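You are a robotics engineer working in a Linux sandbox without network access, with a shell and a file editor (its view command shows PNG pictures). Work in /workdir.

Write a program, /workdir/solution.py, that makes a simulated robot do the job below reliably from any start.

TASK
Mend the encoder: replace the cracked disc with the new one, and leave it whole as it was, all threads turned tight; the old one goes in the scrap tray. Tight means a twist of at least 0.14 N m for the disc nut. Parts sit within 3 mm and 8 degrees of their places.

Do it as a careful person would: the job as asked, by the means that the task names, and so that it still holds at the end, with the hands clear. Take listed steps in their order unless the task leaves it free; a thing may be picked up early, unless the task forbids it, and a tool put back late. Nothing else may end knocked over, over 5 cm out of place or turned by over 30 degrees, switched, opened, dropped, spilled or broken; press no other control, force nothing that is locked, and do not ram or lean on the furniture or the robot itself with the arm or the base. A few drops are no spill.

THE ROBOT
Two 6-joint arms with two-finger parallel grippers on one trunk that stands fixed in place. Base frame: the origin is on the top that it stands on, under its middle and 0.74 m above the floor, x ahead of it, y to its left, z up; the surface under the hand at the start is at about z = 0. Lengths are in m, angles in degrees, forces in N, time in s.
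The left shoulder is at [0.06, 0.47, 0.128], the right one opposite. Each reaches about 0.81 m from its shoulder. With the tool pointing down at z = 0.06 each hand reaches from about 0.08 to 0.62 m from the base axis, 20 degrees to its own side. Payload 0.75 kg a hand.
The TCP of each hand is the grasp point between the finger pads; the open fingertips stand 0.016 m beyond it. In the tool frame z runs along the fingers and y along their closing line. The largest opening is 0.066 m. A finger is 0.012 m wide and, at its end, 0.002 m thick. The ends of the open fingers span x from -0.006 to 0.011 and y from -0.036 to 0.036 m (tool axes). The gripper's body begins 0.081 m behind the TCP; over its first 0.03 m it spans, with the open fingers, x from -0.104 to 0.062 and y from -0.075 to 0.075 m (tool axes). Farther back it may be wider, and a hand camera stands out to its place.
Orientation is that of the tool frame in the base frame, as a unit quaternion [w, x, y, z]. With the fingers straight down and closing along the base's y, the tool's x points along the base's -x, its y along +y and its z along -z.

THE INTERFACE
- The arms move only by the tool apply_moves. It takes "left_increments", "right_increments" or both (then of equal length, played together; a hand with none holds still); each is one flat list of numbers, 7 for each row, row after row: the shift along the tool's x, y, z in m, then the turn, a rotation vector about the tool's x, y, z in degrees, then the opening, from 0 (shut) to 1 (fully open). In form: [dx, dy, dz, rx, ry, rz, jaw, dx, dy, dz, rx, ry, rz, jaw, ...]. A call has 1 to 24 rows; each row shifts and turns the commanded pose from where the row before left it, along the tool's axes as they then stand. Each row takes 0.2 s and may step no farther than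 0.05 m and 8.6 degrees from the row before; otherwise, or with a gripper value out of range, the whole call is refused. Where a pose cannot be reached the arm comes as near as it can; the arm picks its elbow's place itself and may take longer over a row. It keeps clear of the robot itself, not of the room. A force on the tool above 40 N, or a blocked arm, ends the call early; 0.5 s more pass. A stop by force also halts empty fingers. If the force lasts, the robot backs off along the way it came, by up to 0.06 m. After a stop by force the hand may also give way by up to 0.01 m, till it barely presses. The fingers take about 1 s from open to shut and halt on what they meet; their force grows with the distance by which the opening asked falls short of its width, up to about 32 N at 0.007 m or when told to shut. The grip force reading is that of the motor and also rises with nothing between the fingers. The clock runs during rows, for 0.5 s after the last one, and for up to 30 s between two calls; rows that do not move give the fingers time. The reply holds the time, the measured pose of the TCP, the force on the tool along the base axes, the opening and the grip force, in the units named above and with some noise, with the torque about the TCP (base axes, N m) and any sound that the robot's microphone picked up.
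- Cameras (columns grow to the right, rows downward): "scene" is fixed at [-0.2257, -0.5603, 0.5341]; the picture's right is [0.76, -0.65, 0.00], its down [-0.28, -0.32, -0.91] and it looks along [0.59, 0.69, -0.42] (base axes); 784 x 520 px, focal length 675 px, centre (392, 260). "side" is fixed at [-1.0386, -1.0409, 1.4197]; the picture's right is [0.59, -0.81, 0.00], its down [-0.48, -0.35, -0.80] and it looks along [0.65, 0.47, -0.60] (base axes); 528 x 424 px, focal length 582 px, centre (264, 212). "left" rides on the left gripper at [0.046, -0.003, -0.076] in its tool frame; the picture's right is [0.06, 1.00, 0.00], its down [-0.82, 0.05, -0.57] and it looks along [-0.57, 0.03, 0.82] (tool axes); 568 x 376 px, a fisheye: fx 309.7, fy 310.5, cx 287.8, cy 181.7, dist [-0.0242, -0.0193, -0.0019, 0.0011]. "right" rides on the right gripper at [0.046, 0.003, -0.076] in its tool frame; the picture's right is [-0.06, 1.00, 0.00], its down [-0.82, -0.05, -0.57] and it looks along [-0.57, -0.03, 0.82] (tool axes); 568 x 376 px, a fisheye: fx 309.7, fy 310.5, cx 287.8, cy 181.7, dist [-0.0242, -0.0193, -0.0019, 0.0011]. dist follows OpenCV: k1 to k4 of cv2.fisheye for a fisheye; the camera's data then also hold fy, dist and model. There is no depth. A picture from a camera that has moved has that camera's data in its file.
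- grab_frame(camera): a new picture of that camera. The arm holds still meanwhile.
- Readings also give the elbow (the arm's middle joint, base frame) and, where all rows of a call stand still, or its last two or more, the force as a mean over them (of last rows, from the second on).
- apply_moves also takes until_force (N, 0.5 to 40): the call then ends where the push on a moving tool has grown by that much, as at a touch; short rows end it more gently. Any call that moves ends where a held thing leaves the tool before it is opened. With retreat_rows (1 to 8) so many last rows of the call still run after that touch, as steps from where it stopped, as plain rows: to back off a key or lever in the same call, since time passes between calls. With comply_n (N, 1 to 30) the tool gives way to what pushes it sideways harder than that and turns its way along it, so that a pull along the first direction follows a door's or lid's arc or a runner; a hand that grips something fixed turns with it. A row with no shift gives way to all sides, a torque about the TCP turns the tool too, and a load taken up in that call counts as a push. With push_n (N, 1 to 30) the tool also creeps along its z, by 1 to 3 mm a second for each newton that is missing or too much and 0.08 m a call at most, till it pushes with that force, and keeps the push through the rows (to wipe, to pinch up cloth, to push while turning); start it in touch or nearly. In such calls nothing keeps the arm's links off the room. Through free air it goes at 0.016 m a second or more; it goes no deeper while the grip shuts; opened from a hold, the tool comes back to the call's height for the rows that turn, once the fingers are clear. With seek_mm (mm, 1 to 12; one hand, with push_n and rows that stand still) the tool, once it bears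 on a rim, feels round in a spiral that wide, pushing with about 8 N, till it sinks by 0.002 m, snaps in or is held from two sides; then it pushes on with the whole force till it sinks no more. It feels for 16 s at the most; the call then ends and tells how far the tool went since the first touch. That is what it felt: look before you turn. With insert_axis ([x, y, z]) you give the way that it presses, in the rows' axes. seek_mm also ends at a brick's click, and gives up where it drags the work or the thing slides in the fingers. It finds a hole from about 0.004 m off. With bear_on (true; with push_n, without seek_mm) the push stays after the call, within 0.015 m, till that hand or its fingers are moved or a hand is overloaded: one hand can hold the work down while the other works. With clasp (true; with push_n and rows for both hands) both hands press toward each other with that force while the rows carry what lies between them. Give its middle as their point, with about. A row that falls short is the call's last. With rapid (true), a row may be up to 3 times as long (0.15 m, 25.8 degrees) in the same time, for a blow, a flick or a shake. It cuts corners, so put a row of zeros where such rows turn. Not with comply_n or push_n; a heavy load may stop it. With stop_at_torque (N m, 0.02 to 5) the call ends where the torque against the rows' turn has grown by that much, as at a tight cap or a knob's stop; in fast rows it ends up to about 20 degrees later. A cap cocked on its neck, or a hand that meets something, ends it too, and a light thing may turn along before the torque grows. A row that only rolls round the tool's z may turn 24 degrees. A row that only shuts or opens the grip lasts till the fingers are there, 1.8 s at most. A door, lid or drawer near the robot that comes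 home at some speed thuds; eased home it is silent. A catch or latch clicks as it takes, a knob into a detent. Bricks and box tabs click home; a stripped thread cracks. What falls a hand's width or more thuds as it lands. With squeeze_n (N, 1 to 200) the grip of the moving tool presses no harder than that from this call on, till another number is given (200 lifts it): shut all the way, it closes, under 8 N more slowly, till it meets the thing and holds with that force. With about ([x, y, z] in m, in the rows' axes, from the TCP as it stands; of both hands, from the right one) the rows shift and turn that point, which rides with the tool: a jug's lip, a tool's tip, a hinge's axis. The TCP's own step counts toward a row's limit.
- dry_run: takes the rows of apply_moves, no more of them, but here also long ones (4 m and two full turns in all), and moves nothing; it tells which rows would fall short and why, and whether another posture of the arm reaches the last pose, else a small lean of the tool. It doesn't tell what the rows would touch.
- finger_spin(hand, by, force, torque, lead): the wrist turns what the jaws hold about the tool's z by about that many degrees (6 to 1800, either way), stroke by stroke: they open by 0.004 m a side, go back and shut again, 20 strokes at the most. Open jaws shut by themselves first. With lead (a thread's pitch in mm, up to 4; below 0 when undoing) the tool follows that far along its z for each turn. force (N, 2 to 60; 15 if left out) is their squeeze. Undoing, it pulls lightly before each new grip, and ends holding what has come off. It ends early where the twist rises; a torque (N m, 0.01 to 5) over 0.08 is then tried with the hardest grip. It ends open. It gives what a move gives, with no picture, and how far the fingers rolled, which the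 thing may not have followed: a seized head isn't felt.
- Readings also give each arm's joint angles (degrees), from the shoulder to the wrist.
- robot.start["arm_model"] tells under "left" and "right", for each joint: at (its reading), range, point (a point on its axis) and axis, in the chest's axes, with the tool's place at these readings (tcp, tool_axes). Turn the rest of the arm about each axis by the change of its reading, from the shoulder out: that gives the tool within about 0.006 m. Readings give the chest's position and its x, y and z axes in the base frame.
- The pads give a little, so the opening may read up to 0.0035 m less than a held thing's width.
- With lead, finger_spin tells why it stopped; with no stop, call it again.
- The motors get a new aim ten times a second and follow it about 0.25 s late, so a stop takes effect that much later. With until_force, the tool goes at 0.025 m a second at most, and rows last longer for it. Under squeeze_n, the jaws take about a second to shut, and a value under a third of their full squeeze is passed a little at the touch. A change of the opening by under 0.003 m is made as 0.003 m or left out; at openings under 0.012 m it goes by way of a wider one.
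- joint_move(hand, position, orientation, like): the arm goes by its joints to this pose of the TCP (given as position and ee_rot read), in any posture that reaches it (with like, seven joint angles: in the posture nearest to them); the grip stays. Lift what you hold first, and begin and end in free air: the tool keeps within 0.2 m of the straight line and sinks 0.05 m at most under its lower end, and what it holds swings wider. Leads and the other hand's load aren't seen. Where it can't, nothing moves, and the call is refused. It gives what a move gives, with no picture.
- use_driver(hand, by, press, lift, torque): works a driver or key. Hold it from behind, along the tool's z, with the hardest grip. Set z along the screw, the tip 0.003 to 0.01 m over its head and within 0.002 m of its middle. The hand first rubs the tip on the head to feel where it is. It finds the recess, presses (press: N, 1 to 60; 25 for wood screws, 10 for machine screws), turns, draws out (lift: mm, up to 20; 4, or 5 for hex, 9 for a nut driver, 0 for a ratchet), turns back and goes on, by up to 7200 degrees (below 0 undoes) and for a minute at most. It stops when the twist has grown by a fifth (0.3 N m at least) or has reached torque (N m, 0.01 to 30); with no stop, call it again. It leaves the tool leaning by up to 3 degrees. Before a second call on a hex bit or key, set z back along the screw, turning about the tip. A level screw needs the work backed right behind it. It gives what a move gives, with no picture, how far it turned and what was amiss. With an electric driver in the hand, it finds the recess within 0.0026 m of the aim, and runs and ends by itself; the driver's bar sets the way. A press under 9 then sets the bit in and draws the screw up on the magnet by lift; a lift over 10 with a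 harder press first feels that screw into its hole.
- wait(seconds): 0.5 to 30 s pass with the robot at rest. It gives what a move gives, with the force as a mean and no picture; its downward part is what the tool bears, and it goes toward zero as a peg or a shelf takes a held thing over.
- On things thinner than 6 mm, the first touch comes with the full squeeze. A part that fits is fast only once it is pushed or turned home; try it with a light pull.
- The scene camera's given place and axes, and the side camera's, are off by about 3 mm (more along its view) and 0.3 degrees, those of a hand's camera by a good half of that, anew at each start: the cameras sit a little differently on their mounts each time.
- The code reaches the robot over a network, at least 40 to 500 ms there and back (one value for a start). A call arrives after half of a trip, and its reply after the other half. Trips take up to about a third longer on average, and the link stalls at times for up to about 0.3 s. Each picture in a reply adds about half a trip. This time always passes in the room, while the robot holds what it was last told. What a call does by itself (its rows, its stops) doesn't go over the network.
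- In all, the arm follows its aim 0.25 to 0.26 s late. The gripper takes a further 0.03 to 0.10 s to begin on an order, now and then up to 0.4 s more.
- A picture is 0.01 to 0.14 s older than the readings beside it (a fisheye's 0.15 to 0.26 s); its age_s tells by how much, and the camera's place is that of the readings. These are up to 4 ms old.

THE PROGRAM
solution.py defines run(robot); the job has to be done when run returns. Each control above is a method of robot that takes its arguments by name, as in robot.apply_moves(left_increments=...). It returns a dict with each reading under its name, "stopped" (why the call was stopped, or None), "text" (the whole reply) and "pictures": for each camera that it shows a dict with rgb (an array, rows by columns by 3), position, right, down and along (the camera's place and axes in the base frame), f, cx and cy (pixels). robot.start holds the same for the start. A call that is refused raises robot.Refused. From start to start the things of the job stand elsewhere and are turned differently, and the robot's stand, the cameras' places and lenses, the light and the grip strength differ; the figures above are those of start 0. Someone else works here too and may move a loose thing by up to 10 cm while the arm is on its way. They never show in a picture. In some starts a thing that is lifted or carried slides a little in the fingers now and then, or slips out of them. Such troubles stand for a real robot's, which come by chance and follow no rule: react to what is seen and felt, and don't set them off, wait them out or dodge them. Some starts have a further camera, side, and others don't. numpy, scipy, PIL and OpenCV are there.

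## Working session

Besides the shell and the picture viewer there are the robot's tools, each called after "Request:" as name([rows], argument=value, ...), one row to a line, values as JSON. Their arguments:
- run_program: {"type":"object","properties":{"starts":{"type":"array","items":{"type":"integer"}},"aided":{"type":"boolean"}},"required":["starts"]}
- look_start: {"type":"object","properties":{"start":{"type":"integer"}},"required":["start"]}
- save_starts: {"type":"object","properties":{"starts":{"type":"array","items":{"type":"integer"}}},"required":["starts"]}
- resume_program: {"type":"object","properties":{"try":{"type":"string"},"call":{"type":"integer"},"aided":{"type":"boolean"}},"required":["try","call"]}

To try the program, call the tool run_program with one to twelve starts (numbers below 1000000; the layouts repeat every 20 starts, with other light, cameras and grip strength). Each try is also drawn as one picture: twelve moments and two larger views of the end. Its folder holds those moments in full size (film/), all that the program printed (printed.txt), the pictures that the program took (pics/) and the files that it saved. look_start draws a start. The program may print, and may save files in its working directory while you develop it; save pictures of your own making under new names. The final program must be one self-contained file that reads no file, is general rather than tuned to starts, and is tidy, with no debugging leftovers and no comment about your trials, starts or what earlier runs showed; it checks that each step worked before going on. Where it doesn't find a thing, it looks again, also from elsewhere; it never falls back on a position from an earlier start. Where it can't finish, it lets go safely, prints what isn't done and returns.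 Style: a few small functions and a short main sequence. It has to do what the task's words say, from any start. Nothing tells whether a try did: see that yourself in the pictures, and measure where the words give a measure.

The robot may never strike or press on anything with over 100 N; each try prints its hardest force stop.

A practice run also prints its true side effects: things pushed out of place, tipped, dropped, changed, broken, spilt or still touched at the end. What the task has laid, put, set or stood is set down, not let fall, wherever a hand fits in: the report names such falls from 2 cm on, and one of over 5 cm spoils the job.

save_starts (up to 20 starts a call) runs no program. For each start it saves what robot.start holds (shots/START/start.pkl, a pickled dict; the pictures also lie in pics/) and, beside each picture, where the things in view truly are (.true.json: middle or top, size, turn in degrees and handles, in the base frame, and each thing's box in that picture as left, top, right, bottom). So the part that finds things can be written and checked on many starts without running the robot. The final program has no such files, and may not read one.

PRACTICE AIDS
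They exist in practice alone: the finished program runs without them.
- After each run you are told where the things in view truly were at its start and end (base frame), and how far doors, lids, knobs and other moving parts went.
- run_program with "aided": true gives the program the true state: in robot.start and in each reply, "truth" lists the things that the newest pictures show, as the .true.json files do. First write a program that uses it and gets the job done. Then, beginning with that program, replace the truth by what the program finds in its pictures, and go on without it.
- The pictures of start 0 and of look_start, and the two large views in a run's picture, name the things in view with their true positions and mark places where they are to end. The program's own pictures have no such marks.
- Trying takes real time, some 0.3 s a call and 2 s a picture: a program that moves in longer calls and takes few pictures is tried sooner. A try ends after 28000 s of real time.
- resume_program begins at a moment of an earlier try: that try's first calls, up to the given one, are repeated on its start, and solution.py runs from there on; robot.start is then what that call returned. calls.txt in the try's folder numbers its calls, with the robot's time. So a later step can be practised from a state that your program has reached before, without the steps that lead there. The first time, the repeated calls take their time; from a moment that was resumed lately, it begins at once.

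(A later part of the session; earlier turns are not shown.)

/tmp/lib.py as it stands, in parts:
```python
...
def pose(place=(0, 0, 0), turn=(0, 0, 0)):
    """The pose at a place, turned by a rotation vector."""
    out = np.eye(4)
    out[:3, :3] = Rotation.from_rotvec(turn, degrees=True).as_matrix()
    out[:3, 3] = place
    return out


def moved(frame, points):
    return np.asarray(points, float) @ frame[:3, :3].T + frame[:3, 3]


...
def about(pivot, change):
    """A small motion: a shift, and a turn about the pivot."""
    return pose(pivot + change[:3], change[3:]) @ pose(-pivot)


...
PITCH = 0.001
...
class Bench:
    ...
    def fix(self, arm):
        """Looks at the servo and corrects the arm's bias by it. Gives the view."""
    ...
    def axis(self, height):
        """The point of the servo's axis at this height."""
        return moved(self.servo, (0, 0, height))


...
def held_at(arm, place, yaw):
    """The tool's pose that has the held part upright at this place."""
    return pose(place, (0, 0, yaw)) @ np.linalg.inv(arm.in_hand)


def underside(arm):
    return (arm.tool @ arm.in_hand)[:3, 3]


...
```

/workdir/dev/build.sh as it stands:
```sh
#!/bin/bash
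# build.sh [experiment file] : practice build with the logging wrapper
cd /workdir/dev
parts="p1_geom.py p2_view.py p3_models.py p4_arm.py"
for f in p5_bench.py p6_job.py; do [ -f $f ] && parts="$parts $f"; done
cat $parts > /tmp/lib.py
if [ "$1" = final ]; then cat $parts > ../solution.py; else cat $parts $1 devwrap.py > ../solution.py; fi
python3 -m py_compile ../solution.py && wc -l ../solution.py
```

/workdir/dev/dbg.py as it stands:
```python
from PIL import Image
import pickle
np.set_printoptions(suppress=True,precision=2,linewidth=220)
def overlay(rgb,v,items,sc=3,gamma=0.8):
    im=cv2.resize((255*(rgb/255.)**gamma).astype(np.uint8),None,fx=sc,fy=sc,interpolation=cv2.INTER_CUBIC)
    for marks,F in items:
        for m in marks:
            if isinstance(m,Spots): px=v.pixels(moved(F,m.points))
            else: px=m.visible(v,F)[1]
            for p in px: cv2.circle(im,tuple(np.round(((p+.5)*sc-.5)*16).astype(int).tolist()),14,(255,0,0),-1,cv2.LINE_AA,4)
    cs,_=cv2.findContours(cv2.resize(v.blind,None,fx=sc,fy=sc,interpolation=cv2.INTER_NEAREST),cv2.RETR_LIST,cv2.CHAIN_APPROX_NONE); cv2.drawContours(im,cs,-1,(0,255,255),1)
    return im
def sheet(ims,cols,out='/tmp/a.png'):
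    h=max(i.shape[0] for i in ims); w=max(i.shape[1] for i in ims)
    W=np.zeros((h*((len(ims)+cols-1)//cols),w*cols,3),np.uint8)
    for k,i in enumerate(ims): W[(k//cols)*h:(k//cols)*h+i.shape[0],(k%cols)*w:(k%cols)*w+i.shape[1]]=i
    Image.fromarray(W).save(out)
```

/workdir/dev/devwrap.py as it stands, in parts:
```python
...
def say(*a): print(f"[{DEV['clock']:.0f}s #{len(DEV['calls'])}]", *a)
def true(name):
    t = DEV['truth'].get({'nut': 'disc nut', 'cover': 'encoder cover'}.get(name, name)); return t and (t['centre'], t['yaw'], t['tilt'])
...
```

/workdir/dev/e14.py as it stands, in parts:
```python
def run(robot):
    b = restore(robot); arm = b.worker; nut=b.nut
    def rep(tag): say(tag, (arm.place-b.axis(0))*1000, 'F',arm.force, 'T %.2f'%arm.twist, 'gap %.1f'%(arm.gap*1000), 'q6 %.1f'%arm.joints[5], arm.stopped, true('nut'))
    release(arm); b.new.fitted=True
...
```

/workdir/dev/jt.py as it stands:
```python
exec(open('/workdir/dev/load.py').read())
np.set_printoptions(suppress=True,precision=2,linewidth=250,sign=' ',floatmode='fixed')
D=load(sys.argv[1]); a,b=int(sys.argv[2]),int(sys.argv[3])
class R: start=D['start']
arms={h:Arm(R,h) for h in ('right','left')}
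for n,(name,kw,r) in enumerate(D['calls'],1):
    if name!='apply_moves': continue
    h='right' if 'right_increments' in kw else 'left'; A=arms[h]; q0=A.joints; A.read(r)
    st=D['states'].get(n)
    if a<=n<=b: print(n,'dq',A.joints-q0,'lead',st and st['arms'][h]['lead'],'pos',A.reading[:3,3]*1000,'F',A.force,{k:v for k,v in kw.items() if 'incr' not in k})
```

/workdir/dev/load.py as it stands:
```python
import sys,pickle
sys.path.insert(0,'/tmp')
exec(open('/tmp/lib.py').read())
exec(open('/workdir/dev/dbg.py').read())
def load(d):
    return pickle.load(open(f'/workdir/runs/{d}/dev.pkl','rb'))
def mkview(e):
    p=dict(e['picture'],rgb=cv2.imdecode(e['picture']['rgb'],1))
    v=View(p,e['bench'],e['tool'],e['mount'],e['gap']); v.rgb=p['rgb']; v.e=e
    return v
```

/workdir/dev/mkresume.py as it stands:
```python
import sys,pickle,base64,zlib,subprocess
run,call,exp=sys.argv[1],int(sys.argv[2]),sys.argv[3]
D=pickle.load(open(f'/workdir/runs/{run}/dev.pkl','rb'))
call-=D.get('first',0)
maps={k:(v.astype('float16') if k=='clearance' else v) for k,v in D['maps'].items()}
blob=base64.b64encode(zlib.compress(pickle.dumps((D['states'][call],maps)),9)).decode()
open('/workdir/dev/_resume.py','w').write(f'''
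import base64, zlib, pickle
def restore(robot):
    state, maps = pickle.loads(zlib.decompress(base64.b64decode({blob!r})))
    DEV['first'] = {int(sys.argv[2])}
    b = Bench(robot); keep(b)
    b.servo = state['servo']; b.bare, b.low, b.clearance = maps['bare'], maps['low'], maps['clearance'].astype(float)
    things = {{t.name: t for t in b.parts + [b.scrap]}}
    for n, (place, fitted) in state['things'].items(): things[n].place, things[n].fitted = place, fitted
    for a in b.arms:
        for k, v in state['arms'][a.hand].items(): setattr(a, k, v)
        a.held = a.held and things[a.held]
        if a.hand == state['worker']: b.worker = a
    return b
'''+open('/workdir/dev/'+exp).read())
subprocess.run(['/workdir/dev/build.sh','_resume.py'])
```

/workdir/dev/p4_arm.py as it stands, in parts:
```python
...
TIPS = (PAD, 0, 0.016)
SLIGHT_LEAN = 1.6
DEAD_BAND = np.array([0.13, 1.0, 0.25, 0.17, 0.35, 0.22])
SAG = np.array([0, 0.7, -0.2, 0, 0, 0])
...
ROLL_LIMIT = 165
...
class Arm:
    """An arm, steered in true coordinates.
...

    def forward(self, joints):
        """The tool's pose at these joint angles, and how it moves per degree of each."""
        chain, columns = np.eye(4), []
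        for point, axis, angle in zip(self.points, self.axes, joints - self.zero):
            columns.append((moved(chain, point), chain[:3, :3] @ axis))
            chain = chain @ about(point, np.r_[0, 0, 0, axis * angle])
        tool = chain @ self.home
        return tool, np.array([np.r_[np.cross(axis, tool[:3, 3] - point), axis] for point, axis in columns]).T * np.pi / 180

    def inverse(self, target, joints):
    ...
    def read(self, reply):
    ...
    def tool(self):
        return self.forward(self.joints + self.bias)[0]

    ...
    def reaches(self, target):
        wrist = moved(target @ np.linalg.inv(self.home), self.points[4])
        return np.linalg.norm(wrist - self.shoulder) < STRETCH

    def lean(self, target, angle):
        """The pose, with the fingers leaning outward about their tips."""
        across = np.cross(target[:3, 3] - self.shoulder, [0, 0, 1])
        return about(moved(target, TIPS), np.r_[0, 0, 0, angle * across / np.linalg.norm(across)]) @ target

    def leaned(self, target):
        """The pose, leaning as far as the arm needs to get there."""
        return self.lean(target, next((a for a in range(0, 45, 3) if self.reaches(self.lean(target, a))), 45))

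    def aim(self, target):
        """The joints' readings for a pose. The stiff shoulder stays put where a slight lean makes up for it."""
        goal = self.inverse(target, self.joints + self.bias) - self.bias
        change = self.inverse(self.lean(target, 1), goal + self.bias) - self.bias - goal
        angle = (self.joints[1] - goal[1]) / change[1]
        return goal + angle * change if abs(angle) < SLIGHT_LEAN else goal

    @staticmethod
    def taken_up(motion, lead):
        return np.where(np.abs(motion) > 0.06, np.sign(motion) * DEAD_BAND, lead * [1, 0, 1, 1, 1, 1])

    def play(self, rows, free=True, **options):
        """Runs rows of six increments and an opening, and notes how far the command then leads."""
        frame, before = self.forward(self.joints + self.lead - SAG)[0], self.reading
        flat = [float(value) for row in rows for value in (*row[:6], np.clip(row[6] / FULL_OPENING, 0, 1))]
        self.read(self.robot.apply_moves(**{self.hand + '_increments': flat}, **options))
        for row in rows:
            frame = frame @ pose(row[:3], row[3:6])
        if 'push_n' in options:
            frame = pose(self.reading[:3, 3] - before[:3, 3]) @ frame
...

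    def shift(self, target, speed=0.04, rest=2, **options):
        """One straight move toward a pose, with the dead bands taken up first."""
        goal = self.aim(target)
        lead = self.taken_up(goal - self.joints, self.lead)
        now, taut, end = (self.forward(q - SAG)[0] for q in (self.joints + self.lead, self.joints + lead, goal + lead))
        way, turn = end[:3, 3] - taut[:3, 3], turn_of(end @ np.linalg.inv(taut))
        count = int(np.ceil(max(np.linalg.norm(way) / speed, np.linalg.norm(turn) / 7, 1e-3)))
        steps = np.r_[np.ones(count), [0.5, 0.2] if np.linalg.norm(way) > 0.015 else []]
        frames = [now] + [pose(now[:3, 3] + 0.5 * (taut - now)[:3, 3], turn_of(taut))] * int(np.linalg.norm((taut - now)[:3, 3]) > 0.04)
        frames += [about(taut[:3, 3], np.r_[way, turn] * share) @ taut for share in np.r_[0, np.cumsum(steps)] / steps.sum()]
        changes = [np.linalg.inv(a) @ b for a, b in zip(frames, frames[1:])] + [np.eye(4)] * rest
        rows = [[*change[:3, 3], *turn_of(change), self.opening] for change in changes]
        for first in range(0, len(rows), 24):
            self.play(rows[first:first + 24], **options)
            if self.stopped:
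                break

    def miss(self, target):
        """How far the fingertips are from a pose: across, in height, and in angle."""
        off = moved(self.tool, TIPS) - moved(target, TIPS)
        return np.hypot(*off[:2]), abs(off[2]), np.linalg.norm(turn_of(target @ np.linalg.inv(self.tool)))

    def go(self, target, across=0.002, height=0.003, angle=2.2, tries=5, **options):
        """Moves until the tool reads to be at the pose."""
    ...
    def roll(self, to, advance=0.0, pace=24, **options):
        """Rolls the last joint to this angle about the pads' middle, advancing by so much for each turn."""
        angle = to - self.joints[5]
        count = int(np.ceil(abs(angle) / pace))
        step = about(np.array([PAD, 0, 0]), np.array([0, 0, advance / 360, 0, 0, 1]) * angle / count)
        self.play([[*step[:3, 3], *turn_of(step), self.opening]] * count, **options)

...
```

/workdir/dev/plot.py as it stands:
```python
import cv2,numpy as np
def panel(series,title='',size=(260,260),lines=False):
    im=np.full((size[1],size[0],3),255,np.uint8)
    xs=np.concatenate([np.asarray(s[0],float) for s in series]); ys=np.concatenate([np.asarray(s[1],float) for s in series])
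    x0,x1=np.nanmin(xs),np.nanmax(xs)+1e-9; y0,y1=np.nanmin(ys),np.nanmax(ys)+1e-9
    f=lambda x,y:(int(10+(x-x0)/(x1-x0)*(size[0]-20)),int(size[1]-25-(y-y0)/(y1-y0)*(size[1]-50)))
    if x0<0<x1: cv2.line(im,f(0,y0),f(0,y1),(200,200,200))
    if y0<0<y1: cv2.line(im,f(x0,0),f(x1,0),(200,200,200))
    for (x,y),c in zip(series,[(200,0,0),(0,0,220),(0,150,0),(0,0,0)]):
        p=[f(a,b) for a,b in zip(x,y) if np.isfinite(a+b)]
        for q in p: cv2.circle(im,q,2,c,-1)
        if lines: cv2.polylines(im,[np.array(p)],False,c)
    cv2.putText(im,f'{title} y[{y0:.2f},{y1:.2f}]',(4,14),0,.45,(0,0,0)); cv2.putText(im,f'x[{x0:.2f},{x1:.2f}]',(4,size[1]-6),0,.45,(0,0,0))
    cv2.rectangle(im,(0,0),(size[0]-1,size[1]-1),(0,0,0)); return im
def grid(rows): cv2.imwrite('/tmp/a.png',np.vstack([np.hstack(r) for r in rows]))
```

```bash
cd /workdir/dev; head -32 ../runs/019_start0/printed.txt; python3 jt.py 019_start0 1 34
```

```text
[285s #2] up   [-0.46  1.54 -0.19] 0.7 [ 0.07  0.    0.21  0.   -0.01  0.21]
[287s #3] down [0.9  0.81 1.18] 0.4 [-0.08  0.04  0.25 -0.17 -0.22 -0.18]
[288s #4] up   [-0.25 -1.43 -1.1 ] 0.2 [ 0.13 -0.03 -0.25 -0.17  0.17  0.22]
[289s #5] down [1.02 1.33 1.59] 0.5 [-0.07  0.01  0.25 -0.17 -0.24 -0.16]
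[291s #6] up   [-1.36 -2.08 -2.09] 0.9 [ 0.06 -0.03 -0.25 -0.07  0.08  0.21]
[292s #7] down [0.74 1.72 1.86] 0.5 [-0.13  0.03  0.25  0.17 -0.19 -0.16]
[294s #8] up   [-1.75 -2.1  -3.66] 0.6 [-0.13  0.05 -0.25  0.11  0.35 -0.22]
[295s #9] down [0.1  2.02 2.69] 0.5 [ 0.05 -0.08  0.25  0.05 -0.35  0.15]
[296s #10] up   [-0.68 -1.26 -2.08] 0.8 [-0.13  0.07 -0.25 -0.12  0.35 -0.07]
[298s #11] down [1.91 2.24 3.93] 0.9 [ 0.13  0.01  0.25  0.02 -0.35 -0.12]
[299s #12] up   [-1.53 -0.94 -2.04] 0.4 [-0.13 -0.04 -0.25 -0.05  0.28 -0.22]
[300s #13] down [0.76 0.9  0.73] 0.5 [ 0.07  0.08  0.25  0.03 -0.05 -0.22]
[302s #14] up   [-0.97 -1.   -0.61] 0.4 [ 0.04 -0.   -0.25  0.17  0.12  0.08]
[303s #15] down [0.78 1.75 1.55] 0.7 [-0.13  0.02  0.25  0.17 -0.14  0.22]
[305s #16] up   [-0.61 -1.98 -1.73] 0.6 [-0.   -0.03 -0.25  0.01  0.12  0.22]
[306s #17] down [1.3  1.29 1.43] 0.6 [ 0.13 -0.05  0.25 -0.17 -0.28  0.22]
[307s #18] side [-0.74 -2.5  -1.42] 0.9 [ 0.03  0.03 -0.08  0.17  0.05  0.1 ]
[309s #19] side [ 0.87 -0.68 -1.36] 0.2 [-0.06  0.06 -0.25  0.17 -0.01 -0.19]
[310s #20] side [ 0.04  0.75 -1.58] 1.1 [ 0.13  0.03 -0.25  0.05  0.22  0.2 ]
[312s #21] side [0.75 0.43 1.05] 0.1 [ 0.13 -0.06  0.04 -0.17  0.23  0.16]
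[313s #22] side [1.7  2.17 2.44] 1.2 [-0.06  0.06  0.25 -0.17 -0.03 -0.16]
[314s #23] side [ 0.02 -0.69  0.64] 0.4 [ 0.13  0.04  0.25 -0.08  0.12  0.2 ]
[316s #24] side [-0.26 -0.25 -0.64] 0.1 [-0.13 -0.03 -0.25  0.17  0.35 -0.22]
[317s #25] side [ 0.03  0.27 -0.34] 0.3 [ 0.12  0.   -0.25  0.16  0.35  0.22]
[318s #26] side [-1.17  0.31 -0.02] 0.5 [ 0.1  -0.03 -0.22 -0.11 -0.35  0.22]
[320s #27] side [ 0.32  1.08 -0.33] 0.7 [ 0.1   0.05  0.12 -0.17  0.09  0.2 ]
[321s #28] side [-0.46 -1.    0.09] 0.3 [ 0.09  0.01 -0.24 -0.13  0.05 -0.22]
[322s #29] side [0.04 0.43 0.98] 0.7 [-0.   -0.06  0.03  0.12 -0.35  0.07]
[325s #32]    servo 0 [1. 1. 1.] [280.96 -63.07 129.82] [-0.05 -0.07  0.81]
[325s #32] ([0.278, -0.068, 0.149], 104.0, 2) [  3.91   2.7  142.91]
[327s #33] [  4.51   2.07 139.53]
[339s #34]   # 34 stopped in row 8 (right hand): it sank and bears again, or is held from two sides; the commanded pose is now the measured one
1 dq [-0.16 -0.03 -1.96 -0.20  2.13 -0.05] lead [-0.06  0.03 -0.19 -0.08  0.01  0.22] pos [280.10 -67.40 168.30] F [-2.10 -4.90 -3.00] {}
2 dq [ 0.23 -0.00  0.15  0.26 -1.16  0.14] lead [ 0.07  0.00  0.21  0.00 -0.01  0.21] pos [279.20 -63.00 167.50] F [ 2.30  4.60  2.10] {}
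3 dq [-0.22 -0.04  0.95 -0.16 -0.61 -0.15] lead [-0.08  0.04  0.25 -0.17 -0.22 -0.18] pos [280.50 -65.50 162.90] F [ 2.80  5.60  2.90] {}
4 dq [ 0.25  0.03 -0.75 -0.00  1.25  0.19] lead [ 0.13 -0.03 -0.25 -0.17  0.17  0.22] pos [278.10 -65.80 166.60] F [-1.80 -5.20 -3.70] {}
5 dq [-0.26 -0.01  0.64  0.05 -1.27 -0.20] lead [-0.07  0.01  0.25 -0.17 -0.24 -0.16] pos [280.60 -65.00 163.30] F [ 1.70  3.70  2.50] {}
6 dq [ 0.19  0.03 -0.48 -0.16  1.79  0.13] lead [ 0.06 -0.03 -0.25 -0.07  0.08  0.21] pos [277.80 -68.40 165.60] F [-3.40 -5.00 -3.20] {}
7 dq [-0.09 -0.03  0.43  0.06 -1.79 -0.14] lead [-0.13  0.03  0.25  0.17 -0.19 -0.16] pos [280.30 -64.60 163.60] F [ 2.30  4.00  1.90] {}
8 dq [-0.16 -0.05 -0.01  0.09  1.13 -0.10] lead [-0.13  0.05 -0.25  0.11  0.35 -0.22] pos [279.40 -68.60 164.00] F [-1.60 -3.50 -3.40] {}
9 dq [ 0.20  0.08 -0.19  0.01 -0.90  0.23] lead [ 0.05 -0.08  0.25  0.05 -0.35  0.15] pos [279.70 -64.30 164.40] F [ 0.80  1.30 -0.10] {}
10 dq [-0.19 -0.07 -0.12 -0.11  1.40 -0.35] lead [-0.13  0.07 -0.25 -0.12  0.35 -0.07] pos [279.40 -69.20 165.60] F [-3.50 -3.80 -4.00] {}
11 dq [ 0.10 -0.01  0.00 -0.09 -1.56  0.62] lead [ 0.13  0.01  0.25  0.02 -0.35 -0.12] pos [281.40 -64.10 165.70] F [ 2.70  4.80  2.20] {}
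12 dq [-0.08  0.04 -0.07  0.36  1.10 -0.26] lead [-0.13 -0.04 -0.25 -0.05  0.28 -0.22] pos [279.30 -67.00 165.60] F [ 0.00 -0.50 -2.70] {}
13 dq [ 0.15 -0.08  0.74 -0.41 -1.37  0.03] lead [ 0.07  0.08  0.25  0.03 -0.05 -0.22] pos [280.30 -65.40 162.50] F [ 1.90  4.60  3.20] {}
14 dq [ 0.17  0.00 -0.89  0.11  1.45 -0.26] lead [ 0.04 -0.00 -0.25  0.17  0.12  0.08] pos [278.10 -66.00 167.10] F [-1.40 -3.60 -2.80] {}
15 dq [-0.17 -0.02  0.76  0.00 -1.51  0.13] lead [-0.13  0.02  0.25  0.17 -0.14  0.22] pos [280.30 -64.60 163.30] F [ 3.20  4.60  1.10] {}
16 dq [-0.11  0.03 -0.56  0.25  1.81  0.02] lead [-0.00 -0.03 -0.25  0.01  0.12  0.22] pos [278.50 -68.30 165.90] F [-2.20 -3.20 -3.10] {}
17 dq [-0.11  0.05  0.46  0.06 -1.64 -0.05] lead [ 0.13 -0.05  0.25 -0.17 -0.28  0.22] pos [280.90 -65.10 163.10] F [ 2.10  4.80  2.30] {}
18 dq [ 0.24 -0.03  0.36 -0.58  1.06  0.15] lead [ 0.03  0.03 -0.08  0.17  0.05  0.10] pos [278.70 -69.70 161.60] F [ 0.50  3.30  1.70] {}
19 dq [-0.30 -0.06  0.02  0.21 -0.90 -0.29] lead [-0.06  0.06 -0.25  0.17 -0.01 -0.19] pos [281.50 -67.80 161.90] F [-0.20  0.70 -0.70] {}
20 dq [ 0.11 -0.03  0.01  0.27 -0.99  0.12] lead [ 0.13  0.03 -0.25  0.05  0.22  0.20] pos [281.40 -63.90 162.10] F [ 0.50  0.10 -1.30] {}
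21 dq [-0.02  0.06 -0.68 -0.11  1.60  0.03] lead [ 0.13 -0.06  0.04 -0.17  0.23  0.16] pos [280.60 -66.70 165.20] F [-2.50 -3.80 -4.20] {}
22 dq [-0.13 -0.06  0.04  0.01 -1.02 -0.22] lead [-0.06  0.06  0.25 -0.17 -0.03 -0.16] pos [283.00 -64.20 165.50] F [ 0.50  4.00  2.30] {}
23 dq [ 0.28 -0.04  0.42 -0.12  0.36  0.29] lead [ 0.13  0.04  0.25 -0.08  0.12  0.20] pos [280.10 -65.90 163.60] F [ 2.90  4.00  2.20] {}
24 dq [-0.24  0.03  0.01 -0.00  0.45 -0.26] lead [-0.13 -0.03 -0.25  0.17  0.35 -0.22] pos [281.10 -68.30 163.30] F [ 0.10  0.70 -2.00] {}
25 dq [ 0.16 -0.00 -0.02  0.10  0.08 -0.09] lead [ 0.12  0.00 -0.25  0.16  0.35  0.22] pos [279.60 -67.70 163.40] F [ 0.70  1.30 -1.90] {}
26 dq [-0.04  0.03 -0.14  0.27 -0.39  0.18] lead [ 0.10 -0.03 -0.22 -0.11 -0.35  0.22] pos [279.90 -65.70 163.90] F [-2.50 -3.80 -2.70] {}
27 dq [-0.03 -0.05  0.27 -0.21 -0.59  0.01] lead [ 0.10  0.05  0.12 -0.17  0.09  0.20] pos [281.20 -65.30 162.90] F [ 0.70  2.00  0.30] {}
28 dq [-0.04 -0.01 -0.16 -0.11  1.14  0.05] lead [ 0.09  0.01 -0.24 -0.13  0.05 -0.22] pos [280.30 -68.60 163.80] F [-2.20 -4.10 -3.80] {}
29 dq [ 0.31  0.06 -0.38 -0.20 -0.53  0.22] lead [-0.00 -0.06  0.03  0.12 -0.35  0.07] pos [280.30 -64.70 165.40] F [-2.70 -5.30 -2.90] {}
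30 dq [-0.09 -0.10 -0.24  0.15  0.80 -0.14] lead [-0.13  0.10 -0.08  0.17  0.10 -0.22] pos [279.60 -66.50 167.40] F [-2.20 -4.70 -3.00] {}
31 dq [-0.42  0.02  1.31  0.37 -2.58 -0.21] lead [-0.07 -0.02  0.22 -0.11  0.35 -0.22] pos [283.10 -64.10 160.40] F [ 2.00  5.40  2.40] {}
33 dq [ 0.02 -0.00  0.65 -0.26 -0.66 -0.25] lead [ 0.13  0.00  0.25 -0.17  0.20 -0.05] pos [283.60 -64.70 157.10] F [ 3.30  6.00  2.70] {}
34 dq [-0.40  0.43  2.02 -0.35 -4.06 -0.12] lead [ 0.00  0.70 -0.20  0.00  0.00  0.00] pos [290.10 -61.50 143.50] F [ 2.40  3.70  5.20] {'push_n': 6, 'seek_mm': 5}
```

```bash
cd /workdir/dev; cat > db.py <<'E'
exec(open('/workdir/dev/load.py').read())
from plot import *
np.set_printoptions(suppress=True,precision=2,linewidth=250,sign=' ',floatmode='fixed')
S=[s for run in sys.argv[1:] for s in load(run)['shifts'] if not s['stopped'] and s['k'].get('free',True)]
rows=[[],[]]
for j in range(6):
    a=[]
    for s in S:
        m=s['goal'][j]-s['q0'][j]
        if abs(m)>0.06 and np.abs(s['goal']-s['q0']).max()<10:
            sg=np.sign(m); a.append((abs(m),DEAD_BAND[j]-sg*s['lead0'][j],sg*(s['goal'][j]-s['q1'][j]),sg))
    a=np.array(a)
    if not len(a): a=np.zeros((1,4))
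    rev=a[:,1]>DEAD_BAND[j]
    rows[0].append(panel([(a[a[:,3]>0,1],a[a[:,3]>0,2]),(a[a[:,3]<0,1],a[a[:,3]<0,2])],f'short{j} v takeup'))
    rows[1].append(panel([(np.minimum(a[rev,0],3),a[rev,2]),(np.minimum(a[~rev,0],3),a[~rev,2])],f'short{j} v motion'))
    print(j,'rev n',rev.sum(),'mean',a[rev,2].mean().round(2),'sd',a[rev,2].std().round(2),'| same n',(~rev).sum(),'mean',a[~rev,2].mean().round(2),'sd',a[~rev,2].std().round(2))
grid(rows)
E
python3 db.py 014_start0 015_start0 016_start0 018_start0; python3 db.py 019_start0
```

```text
0 rev n 19 mean -0.0 sd 0.1 | same n 29 mean 0.01 sd 0.1
1 rev n 31 mean 0.16 sd 0.36 | same n 53 mean 0.16 sd 0.48
2 rev n 30 mean 0.13 sd 0.32 | same n 59 mean 0.11 sd 0.37
3 rev n 22 mean -0.1 sd 0.13 | same n 49 mean -0.07 sd 0.17
4 rev n 41 mean -0.19 sd 0.34 | same n 48 mean -0.01 sd 0.32
5 rev n 17 mean -0.03 sd 0.17 | same n 54 mean 0.04 sd 0.28
0 rev n 20 mean -0.01 sd 0.05 | same n 6 mean -0.05 sd 0.07Traceback (most recent call last):
  File "/workdir/dev/db.py", line 15, in <module>
    rows[0].append(panel([(a[a[:,3]>0,1],a[a[:,3]>0,2]),(a[a[:,3]<0,1],a[a[:,3]<0,2])],f'short{j} v takeup'))
                   ~~~~~^^^^^^^^^^^^^^^^^^^^^^^^^^^^^^^^^^^^^^^^^^^^^^^^^^^^^^^^^^^^^^^^^^^^^^^^^^^^^^^^^^^^
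  File "/workdir/dev/plot.py", line 5, in panel
    x0,x1=np.nanmin(xs),np.nanmax(xs)+1e-9; y0,y1=np.nanmin(ys),np.nanmax(ys)+1e-9
          ~~~~~~~~~^^^^
    res = np.fmin.reduce(a, axis=axis, out=out, **kwargs)
ValueError: zero-size array to reduction operation fmin which has no identity
```

View /tmp/a.png

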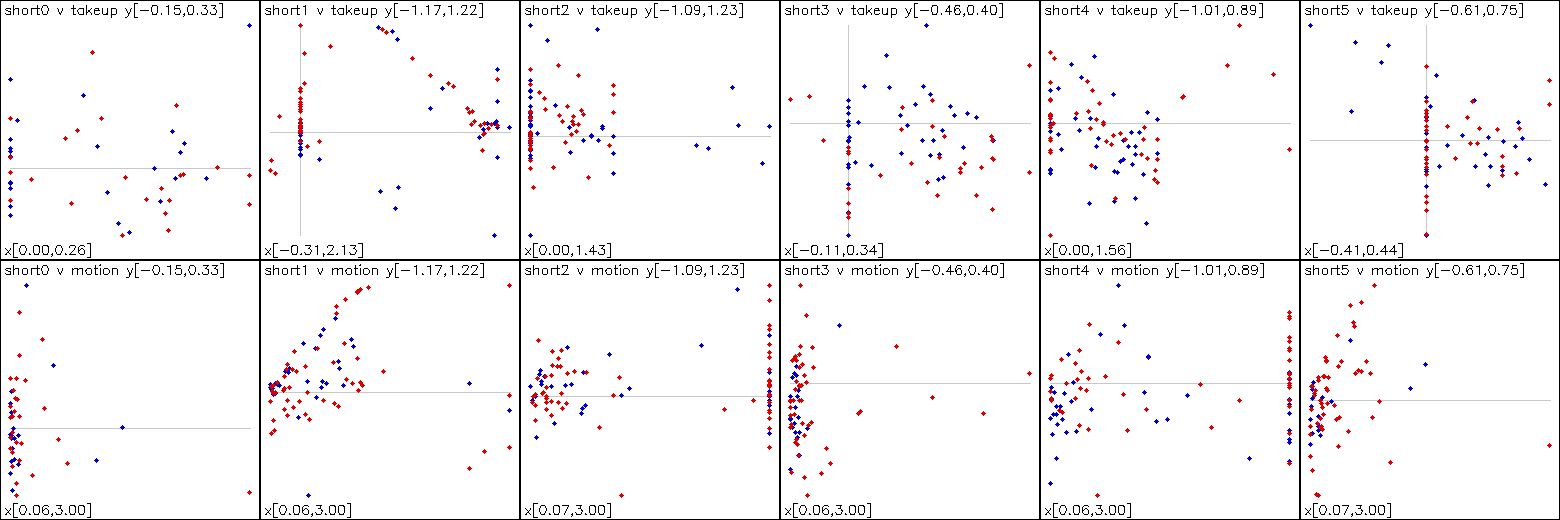

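```bash
cd /workdir/dev; cat > db2.py <<'E'
exec(open('/workdir/dev/load.py').read())
from plot import *
np.set_printoptions(suppress=True,precision=2,linewidth=250,sign=' ',floatmode='fixed')
D=load(sys.argv[1]); a,b=int(sys.argv[2]),int(sys.argv[3])
class R: start=D['start']
A=Arm(R,'right'); cmd=A.reading.copy(); X=[];Q=[];C=[]
for n,(name,kw,r) in enumerate(D['calls'],1):
    if name!='apply_moves' or 'right_increments' not in kw: continue
    q0=A.joints; c0=A.inverse(cmd,q0)
    for row in np.reshape(kw['right_increments'],(-1,7)): cmd=cmd@pose(row[:3],row[3:6])
    A.read(r); c1=A.inverse(cmd,A.joints)
    if a<=n<=b:
        X.append(c1-A.joints); Q.append(A.joints-q0); C.append(c1-c0); print(n,'dcmd',c1-c0,'dq',A.joints-q0,'lead',c1-A.joints, 'raw', r['right_joint angles'])
X,Q,C=map(np.array,(X,Q,C))
grid([[panel([(Q[:,j],X[:,j])],f'lead{j} v dq') for j in range(6)]])
E
python3 db2.py 019_start0 1 33
```

```text
1 dcmd [-0.29  0.95 -1.90 -0.46  2.45 -0.02] dq [-0.16 -0.03 -1.96 -0.20  2.13 -0.05] lead [-0.13  0.98  0.06 -0.26  0.32  0.03] raw [63.0, 20.2, 0.0, 73.9, -3.9, 86.0, 62.6]
2 dcmd [ 0.35 -0.03  0.55  0.36 -1.18  0.13] dq [ 0.23 -0.00  0.15  0.26 -1.16  0.14] lead [-0.00  0.95  0.47 -0.17  0.29  0.02] raw [63.3, 20.2, 0.0, 74.0, -3.6, 84.8, 62.8]
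3 dcmd [-0.36 -0.01  1.15 -0.35 -0.83 -0.54] dq [-0.22 -0.04  0.95 -0.16 -0.61 -0.15] lead [-0.15  0.99  0.67 -0.37  0.08 -0.36] raw [63.0, 20.2, 0.0, 74.9, -3.7, 84.2, 62.6]
4 dcmd [ 0.52 -0.03 -1.43  0.01  1.64  0.69] dq [ 0.25  0.03 -0.75 -0.00  1.25  0.19] lead [ 0.12  0.93 -0.00 -0.36  0.47  0.14] raw [63.3, 20.2, 0.0, 74.3, -3.8, 85.4, 62.7]
5 dcmd [-0.46  0.02  1.45 -0.03 -1.67 -0.58] dq [-0.26 -0.01  0.64  0.05 -1.27 -0.20] lead [-0.08  0.95  0.80 -0.43  0.06 -0.23] raw [63.1, 20.2, 0.0, 74.8, -3.8, 84.2, 62.6]
6 dcmd [ 0.32  0.00 -1.35 -0.05  2.11  0.50] dq [ 0.19  0.03 -0.48 -0.16  1.79  0.13] lead [ 0.05  0.92 -0.07 -0.33  0.38  0.13] raw [63.2, 20.2, 0.0, 74.4, -3.8, 86.0, 62.6]
7 dcmd [-0.32  0.02  1.25  0.33 -2.07 -0.50] dq [-0.09 -0.03  0.43  0.06 -1.79 -0.14] lead [-0.18  0.97  0.75 -0.05  0.10 -0.23] raw [63.1, 20.2, 0.0, 74.9, -3.9, 84.2, 62.6]
8 dcmd [-0.20 -0.02 -1.30  0.03  1.82 -0.16] dq [-0.16 -0.05 -0.01  0.09  1.13 -0.10] lead [-0.21  1.00 -0.55 -0.12  0.80 -0.29] raw [63.0, 20.2, 0.0, 74.7, -3.7, 85.4, 62.4]
9 dcmd [ 0.38 -0.06  0.96 -0.04 -1.82  0.59] dq [ 0.20  0.08 -0.19  0.01 -0.90  0.23] lead [-0.04  0.87  0.60 -0.17 -0.13  0.07] raw [63.2, 20.2, 0.0, 74.7, -3.7, 84.3, 62.6]
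10 dcmd [-0.39  0.08 -1.14 -0.30  2.29 -0.57] dq [-0.19 -0.07 -0.12 -0.11  1.40 -0.35] lead [-0.23  1.02 -0.42 -0.36  0.76 -0.14] raw [63.0, 20.2, 0.0, 74.5, -3.8, 85.9, 62.3]
11 dcmd [ 0.36 -0.08  1.26  0.06 -2.32  0.57] dq [ 0.10 -0.01  0.00 -0.09 -1.56  0.62] lead [ 0.03  0.95  0.84 -0.21  0.01 -0.20] raw [63.1, 20.2, 0.0, 74.5, -3.9, 84.3, 62.8]
12 dcmd [-0.34 -0.00 -0.91  0.28  1.73 -0.53] dq [-0.08  0.04 -0.07  0.36  1.10 -0.26] lead [-0.23  0.90  0.00 -0.29  0.64 -0.47] raw [63.0, 20.2, 0.0, 74.5, -3.6, 85.3, 62.7]
13 dcmd [ 0.34  0.03  1.27 -0.32 -1.72 -0.08] dq [ 0.15 -0.08  0.74 -0.41 -1.37  0.03] lead [-0.04  1.01  0.54 -0.20  0.30 -0.58] raw [63.2, 20.1, 0.0, 75.1, -4.0, 84.0, 62.7]
14 dcmd [ 0.14 -0.07 -1.52  0.35  1.63  0.03] dq [ 0.17  0.00 -0.89  0.11  1.45 -0.26] lead [-0.07  0.94 -0.09  0.04  0.48 -0.28] raw [63.3, 20.2, 0.0, 74.2, -3.9, 85.5, 62.4]
15 dcmd [-0.40 -0.01  1.54  0.08 -1.77  0.31] dq [-0.17 -0.02  0.76  0.00 -1.51  0.13] lead [-0.30  0.96  0.68  0.12  0.22 -0.11] raw [63.2, 20.1, 0.0, 75.0, -3.9, 84.0, 62.6]
16 dcmd [ 0.01 -0.01 -1.36  0.09  2.07  0.10] dq [-0.11  0.03 -0.56  0.25  1.81  0.02] lead [-0.17  0.91 -0.12 -0.04  0.48 -0.03] raw [63.0, 20.1, 0.0, 74.5, -3.6, 85.8, 62.6]
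17 dcmd [ 0.05  0.02  1.33 -0.33 -2.05  0.00] dq [-0.11  0.05  0.46  0.06 -1.64 -0.05] lead [-0.00  0.88  0.75 -0.44  0.08  0.02] raw [62.9, 20.1, 0.0, 75.0, -3.6, 84.0, 62.6]
18 dcmd [ 0.14  0.05  0.04 -0.22  1.39  0.03] dq [ 0.24 -0.03  0.36 -0.58  1.06  0.15] lead [-0.11  0.97  0.42 -0.08  0.40 -0.10] raw [63.2, 20.1, 0.0, 75.3, -4.1, 85.1, 62.7]
19 dcmd [-0.39 -0.03 -0.51  0.35 -0.95 -0.56] dq [-0.30 -0.06  0.02  0.21 -0.90 -0.29] lead [-0.19  1.00 -0.11  0.06  0.35 -0.38] raw [62.9, 20.1, 0.0, 75.3, -3.9, 84.3, 62.4]
20 dcmd [ 0.32 -0.06 -0.35  0.16 -0.76  0.50] dq [ 0.11 -0.03  0.01  0.27 -0.99  0.12] lead [ 0.01  0.97 -0.46 -0.05  0.58 -0.00] raw [62.9, 20.1, 0.0, 75.2, -3.6, 83.3, 62.5]
21 dcmd [ 0.04 -0.03 -0.40 -0.34  1.61  0.00] dq [-0.02  0.06 -0.68 -0.11  1.60  0.03] lead [ 0.07  0.89 -0.18 -0.28  0.59 -0.04] raw [63.0, 20.1, 0.0, 74.7, -3.8, 84.8, 62.5]
22 dcmd [-0.32  0.05  0.63 -0.02 -1.28 -0.54] dq [-0.13 -0.06  0.04  0.01 -1.02 -0.22] lead [-0.12  1.00  0.41 -0.32  0.33 -0.36] raw [62.8, 20.1, 0.0, 74.6, -3.8, 83.9, 62.4]
23 dcmd [ 0.46 -0.06  0.49 -0.01  0.50  0.64] dq [ 0.28 -0.04  0.42 -0.12  0.36  0.29] lead [ 0.07  0.97  0.49 -0.21  0.48 -0.00] raw [63.1, 20.1, 0.0, 75.0, -3.9, 84.3, 62.6]
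24 dcmd [-0.55 -0.03 -0.58  0.32  0.69 -0.73] dq [-0.24  0.03  0.01 -0.00  0.45 -0.26] lead [-0.24  0.92 -0.11  0.11  0.71 -0.47] raw [62.8, 20.1, 0.0, 75.1, -3.8, 84.7, 62.2]
25 dcmd [ 0.40  0.02 -0.08  0.11  0.22  0.57] dq [ 0.16 -0.00 -0.02  0.10  0.08 -0.09] lead [ 0.01  0.94 -0.17  0.12  0.85  0.18] raw [63.0, 20.0, 0.0, 75.1, -3.8, 84.7, 62.3]
26 dcmd [-0.05  0.00 -0.11 -0.01 -1.21  0.18] dq [-0.04  0.03 -0.14  0.27 -0.39  0.18] lead [-0.01  0.92 -0.14 -0.16  0.03  0.19] raw [62.9, 20.0, 0.0, 75.0, -3.4, 84.3, 62.4]
27 dcmd [-0.03  0.02  0.61 -0.33 -0.15 -0.01] dq [-0.03 -0.05  0.27 -0.21 -0.59  0.01] lead [-0.01  0.98  0.20 -0.29  0.47  0.16] raw [62.9, 20.0, 0.0, 75.2, -3.7, 83.8, 62.5]
28 dcmd [-0.05 -0.04 -0.53 -0.07  1.11 -0.49] dq [-0.04 -0.01 -0.16 -0.11  1.14  0.05] lead [-0.02  0.95 -0.16 -0.24  0.44 -0.37] raw [62.9, 20.0, 0.0, 75.0, -3.8, 84.9, 62.5]
29 dcmd [ 0.21 -0.01 -0.11  0.06 -1.14  0.50] dq [ 0.31  0.06 -0.38 -0.20 -0.53  0.22] lead [-0.12  0.88  0.11  0.01 -0.17 -0.09] raw [63.2, 20.0, 0.0, 74.7, -4.0, 84.3, 62.7]
30 dcmd [-0.24  0.06 -0.36  0.29  1.25 -0.42] dq [-0.09 -0.10 -0.24  0.15  0.80 -0.14] lead [-0.27  1.04 -0.00  0.14  0.28 -0.37] raw [63.1, 20.0, 0.0, 74.3, -3.9, 85.3, 62.6]
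31 dcmd [-0.35 -0.10  1.62  0.08 -2.32 -0.32] dq [-0.42  0.02  1.31  0.37 -2.58 -0.21] lead [-0.21  0.92  0.30 -0.15  0.54 -0.47] raw [62.7, 20.0, 0.0, 75.7, -3.5, 82.6, 62.3]
33 dcmd [ 0.31  0.01  0.78 -0.42 -0.81 -0.09] dq [ 0.02 -0.00  0.65 -0.26 -0.66 -0.25] lead [ 0.08  0.94  0.43 -0.31  0.38 -0.31] raw [62.8, 20.0, 0.0, 76.4, -3.7, 81.9, 62.2]
```

View /tmp/a.png

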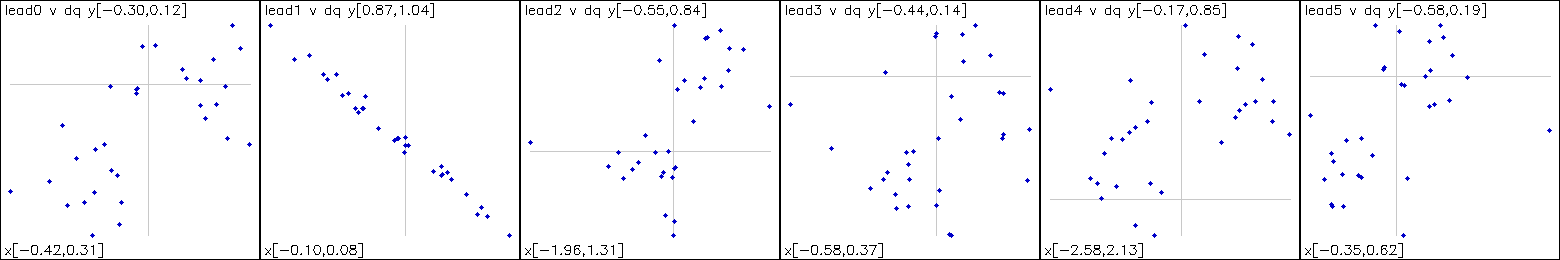

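```bash
cd /workdir/dev; python3 - <<'E'
s=open('p4_arm.py').read()
old=s[s.index("    def lean(self"):s.index("    @staticmethod")]
new='''    def leaned(self, target):
        """The pose, with the tool leaning outward as far as the arm needs to get there."""
        across = np.cross(target[:3, 3] - self.shoulder, [0, 0, 1])
        for angle in range(0, 46, 3):
            out = about(target[:3, 3], np.r_[0, 0, 0, angle * across / np.linalg.norm(across)]) @ target
            if self.reaches(out):
                break
        return out

    def aim(self, target):
        """The joints' readings for a pose. The stiffer joints stay put where the others come near enough."""
        goal = self.inverse(target, self.joints + self.bias) - self.bias
        slopes = self.forward(goal + self.bias, TIPS)[1] / SLACK[:, None]
        wanted = slopes @ (goal - self.joints)
        for moving in ([0, 4], [0, 3, 4, 5], [0, 2, 4], [0, 2, 3, 4, 5]):
            change = np.zeros(6)
            change[moving] = np.linalg.lstsq(slopes[:, moving], wanted, rcond=None)[0]
            left = wanted - slopes @ change
            if max(np.linalg.norm(left[:3]), np.linalg.norm(left[3:])) < 1:
                return self.joints + change
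        return goal

'''
s=s.replace(old,new).replace("SLIGHT_LEAN = 1.6\n","SLACK = np.r_[0.0001, 0.0001, 0.0015, np.radians([1.6, 1.6, 1.6])]\n")
s=s.replace("DEAD_BAND = np.array([0.13, 1.0, 0.25, 0.17, 0.35, 0.22])","DEAD_BAND = np.array([0.09, 1.0, 0.36, 0.1, 0.18, 0.18])")
s=s.replace('''    def forward(self, joints):
        """The tool's pose at these joint angles, and how it moves per degree of each."""''','''    def forward(self, joints, spot=(0, 0, 0)):
        """The tool's pose at these joint angles, and how a spot on it moves per degree of each."""''')
s=s.replace('''        return tool, np.array([np.r_[np.cross(axis, tool[:3, 3] - point), axis] for point, axis in columns]).T * np.pi / 180''','''        return tool, np.radians([np.r_[np.cross(axis, moved(tool, spot) - point), axis] for point, axis in columns]).T''')
s=s.replace('''    def shift(self, target, speed=0.04, rest=2, **options):
        """One straight move toward a pose, with the dead bands taken up first."""
        goal = self.aim(target)
''','''    def drive(self, goal, speed=0.04, rest=2, **options):
        """One straight move toward these joint readings, with the dead bands taken up first."""
''')
s=s.replace('''    def miss(self''','''    def shift(self, target, **options):
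        self.drive(self.aim(target), **options)

    def dip(self, depth, **options):
        """Lowers the tool by the shoulder alone. That is straight down at the shaft, which is as high as the shoulder."""
        self.drive(self.joints - np.eye(6)[1] * depth / self.forward(self.joints)[1][2, 1], speed=0.003, **options)

    def miss(self''')
open('p4_arm.py','w').write(s)
E
cat > e16.py <<'E'
def run(robot):
    b = restore(robot); arm = b.worker; nut=b.nut
    rng=np.random.default_rng(1)
    def off(t): return (moved(arm.tool,TIPS)-moved(t,TIPS))*1000
    def rep(tag): say(tag, (underside(arm)-b.axis(0))*1000, 'F',arm.force, 'T %.2f'%arm.twist, 'gap %.1f'%(arm.gap*1000), 'q6 %.1f'%arm.joints[5], arm.stopped, true('nut'))
    arm.in_hand[:3,3]=[0.001,0,0.0189]
    T=lambda h,d=(0,0): held_at(arm,b.axis(h)+[*d,0],0)
    arm.go(T(0.146))
    for k in range(14):
        t=T(0.146,rng.uniform(-.002,.002,2)); arm.shift(t); say('side',off(t),'%.1f'%arm.miss(t)[2],arm.lead)
    arm.go(T(0.140),across=.0007); b.fix(arm); rep('fix'); arm.go(T(0.140),across=.0007);  b.fix(arm); rep('fix')
    for k in range(5):
        arm.dip(0.003,free=False); rep('dip')
        if arm.force[2]>8: break
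    b.fix(arm); rep('fix')
    arm.roll(ROLL_LIMIT, PITCH, stop_at_torque=0.1); rep('stroke')
    b.fix(arm); rep('fix')
    for k in range(3):
        arm.dip(-0.002,free=False); rep('pull')
        if arm.force[2]<-9: break
    b.fix(arm); rep('fix')
E
python3 mkresume.py 018_start0 175 e16.py
```

```text
1079 ../solution.py
```

Request:
resume_program(try="018_start0", call=175, aided=true)

```text
start 0: the program ran to its end; ended at 319 s after 31 calls; force stops 0; side effects: en nut is still touched; picture: runs/020_start0/film.png
truly, at the start (base frame, m): new disc middle [0.305, -0.232, 0.011], turned -68.0 degrees; encoder cover middle [0.275, -0.07, 0.123], turned -90.0 degrees; scrap top [0.285, 0.16, 0.004], turned -90.0 degrees; spares tray middle [0.305, -0.232, 0.01], turned -68.0 degrees; scrap tray middle [0.285, 0.16, 0.01], turned -90.0 degrees; leaflet middle [0.575, -0.102, 0.133], turned -97.0 degrees
truly, at the end (base frame, m): new disc middle [0.275, -0.07, 0.12], turned -69.0 degrees; disc nut middle [0.275, -0.07, 0.139], turned 2.0 degrees; encoder cover middle [0.202, -0.22, 0.023], turned -90.0 degrees; cracked disc middle [0.396, 0.0, 0.007], turned -57.0 degrees; scrap top [0.285, 0.16, 0.004], turned -90.0 degrees; spares tray middle [0.305, -0.232, 0.01], turned -68.0 degrees; scrap tray middle [0.285, 0.16, 0.01], turned -90.0 degrees; leaflet middle [0.575, -0.102, 0.133], turned -97.0 degrees
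.33  0.26] 0.3 [-0.09 -0.   -0.15  0.06 -0.03  0.04]
[298s #11] side [-0.21  0.82  0.57] 0.3 [-0.09  0.   -0.09  0.    0.08  0.07]
[299s #12] side [0.53 1.01 0.34] 0.6 [-0.09 -0.02 -0.11  0.05  0.14 -0.02]
[300s #13] side [0.97 0.23 0.55] 0.9 [ 0.09  0.05 -0.15 -0.05  0.05 -0.16]
[302s #14] side [0.01 0.94 0.12] 1.0 [-0.09 -0.   -0.23  0.05  0.18 -0.18]
[303s #15] side [ 0.56 -0.63  0.58] 0.6 [ 0.03  0.02 -0.17  0.    0.04 -0.04]
[306s #18]    servo 0 [1. 1. 1.] [280.94 -62.86 129.9 ] [0.08 0.08 0.87]
[306s #18] fix [ -0.04   0.47 138.46] F [2.3 4.4 1.4] T 0.01 gap 20.3 q6 62.6 None ([0.274, -0.07, 0.145], 104.0, 1)
[306s #19]    servo 1 [1. 1. 1.] [281.09 -62.94 129.94] [-0.   -0.    0.76]
[306s #19] fix [ -0.05   0.46 138.52] F [2.3 4.4 1.4] T 0.01 gap 20.3 q6 62.6 None ([0.274, -0.07, 0.145], 104.0, 1)
[308s #20] dip [ -0.69   0.56 135.99] F [-0.8 -1.   1.7] T 0.00 gap 20.3 q6 62.6 None ([0.274, -0.07, 0.142], 104.0, 1)
[309s #21] dip [  0.02  -0.01 133.25] F [1.8 2.2 7.1] T 0.00 gap 20.3 q6 62.6 None ([0.275, -0.07, 0.139], 104.0, 0)
[310s #22] dip [  0.02  -0.01 133.25] F [-0.6 -3.8  3.2] T -0.01 gap 20.3 q6 62.5 None ([0.275, -0.07, 0.139], 104.0, 0)
[312s #23] dip [ -0.01  -0.11 133.22] F [-2.  -5.4  3. ] T 0.01 gap 20.3 q6 62.7 None ([0.275, -0.07, 0.139], 104.0, 0)
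[313s #24] dip [ -0.01  -0.11 133.22] F [-1.7 -3.9  7. ] T -0.00 gap 20.3 q6 62.7 None ([0.275, -0.07, 0.139], 104.0, 0)
[313s #25]    servo 2 [0.99 1.   1.  ] [280.95 -63.18 129.98] [-0.15 -0.1   0.71]
[313s #25] fix [  0.14   0.12 133.24] F [-1.7 -3.9  7. ] T -0.00 gap 20.3 q6 62.7 None ([0.275, -0.07, 0.139], 104.0, 0)
[315s #26] stroke [ -0.01   0.12 132.95] F [ 1.   2.9 13.4] T 0.00 gap 20.3 q6 164.5 None ([0.275, -0.07, 0.139], 2.0, 0)
[315s #27]    servo 3 [0.95 0.98 0.  ] [280.86 -63.58 129.98] [ 0.38 -0.23 -1.97]
[315s #27] fix [  0.19   0.78 132.96] F [ 1.   2.9 13.4] T 0.00 gap 20.3 q6 164.5 None ([0.275, -0.07, 0.139], 2.0, 0)
[316s #28] pull [  0.11   0.89 133.01] F [5.3 9.1 0. ] T 0.04 gap 20.3 q6 165.0 None ([0.275, -0.07, 0.139], 2.0, 0)
[318s #29] pull [  0.29   0.79 132.97] F [ 4.6  8.7 -0.5] T 0.01 gap 20.3 q6 165.1 None ([0.275, -0.07, 0.139], 2.0, 0)
[319s #30] pull [  0.19   0.8  132.98] F [ 3.2  6.8 -5.4] T 0.02 gap 20.3 q6 165.2 None ([0.275, -0.07, 0.139], 2.0, 0)
[319s #31]    servo 4 [0.97 0.73 0.  ] [281.   -63.18 130.11] [ 0.07 -0.09  3.49]
[319s #31] fix [  0.33   1.02 132.87] F [ 3.2  6.8 -5.4] T 0.02 gap 20.3 q6 165.2 None ([0.275, -0.07, 0.139], 2.0, 0)
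```

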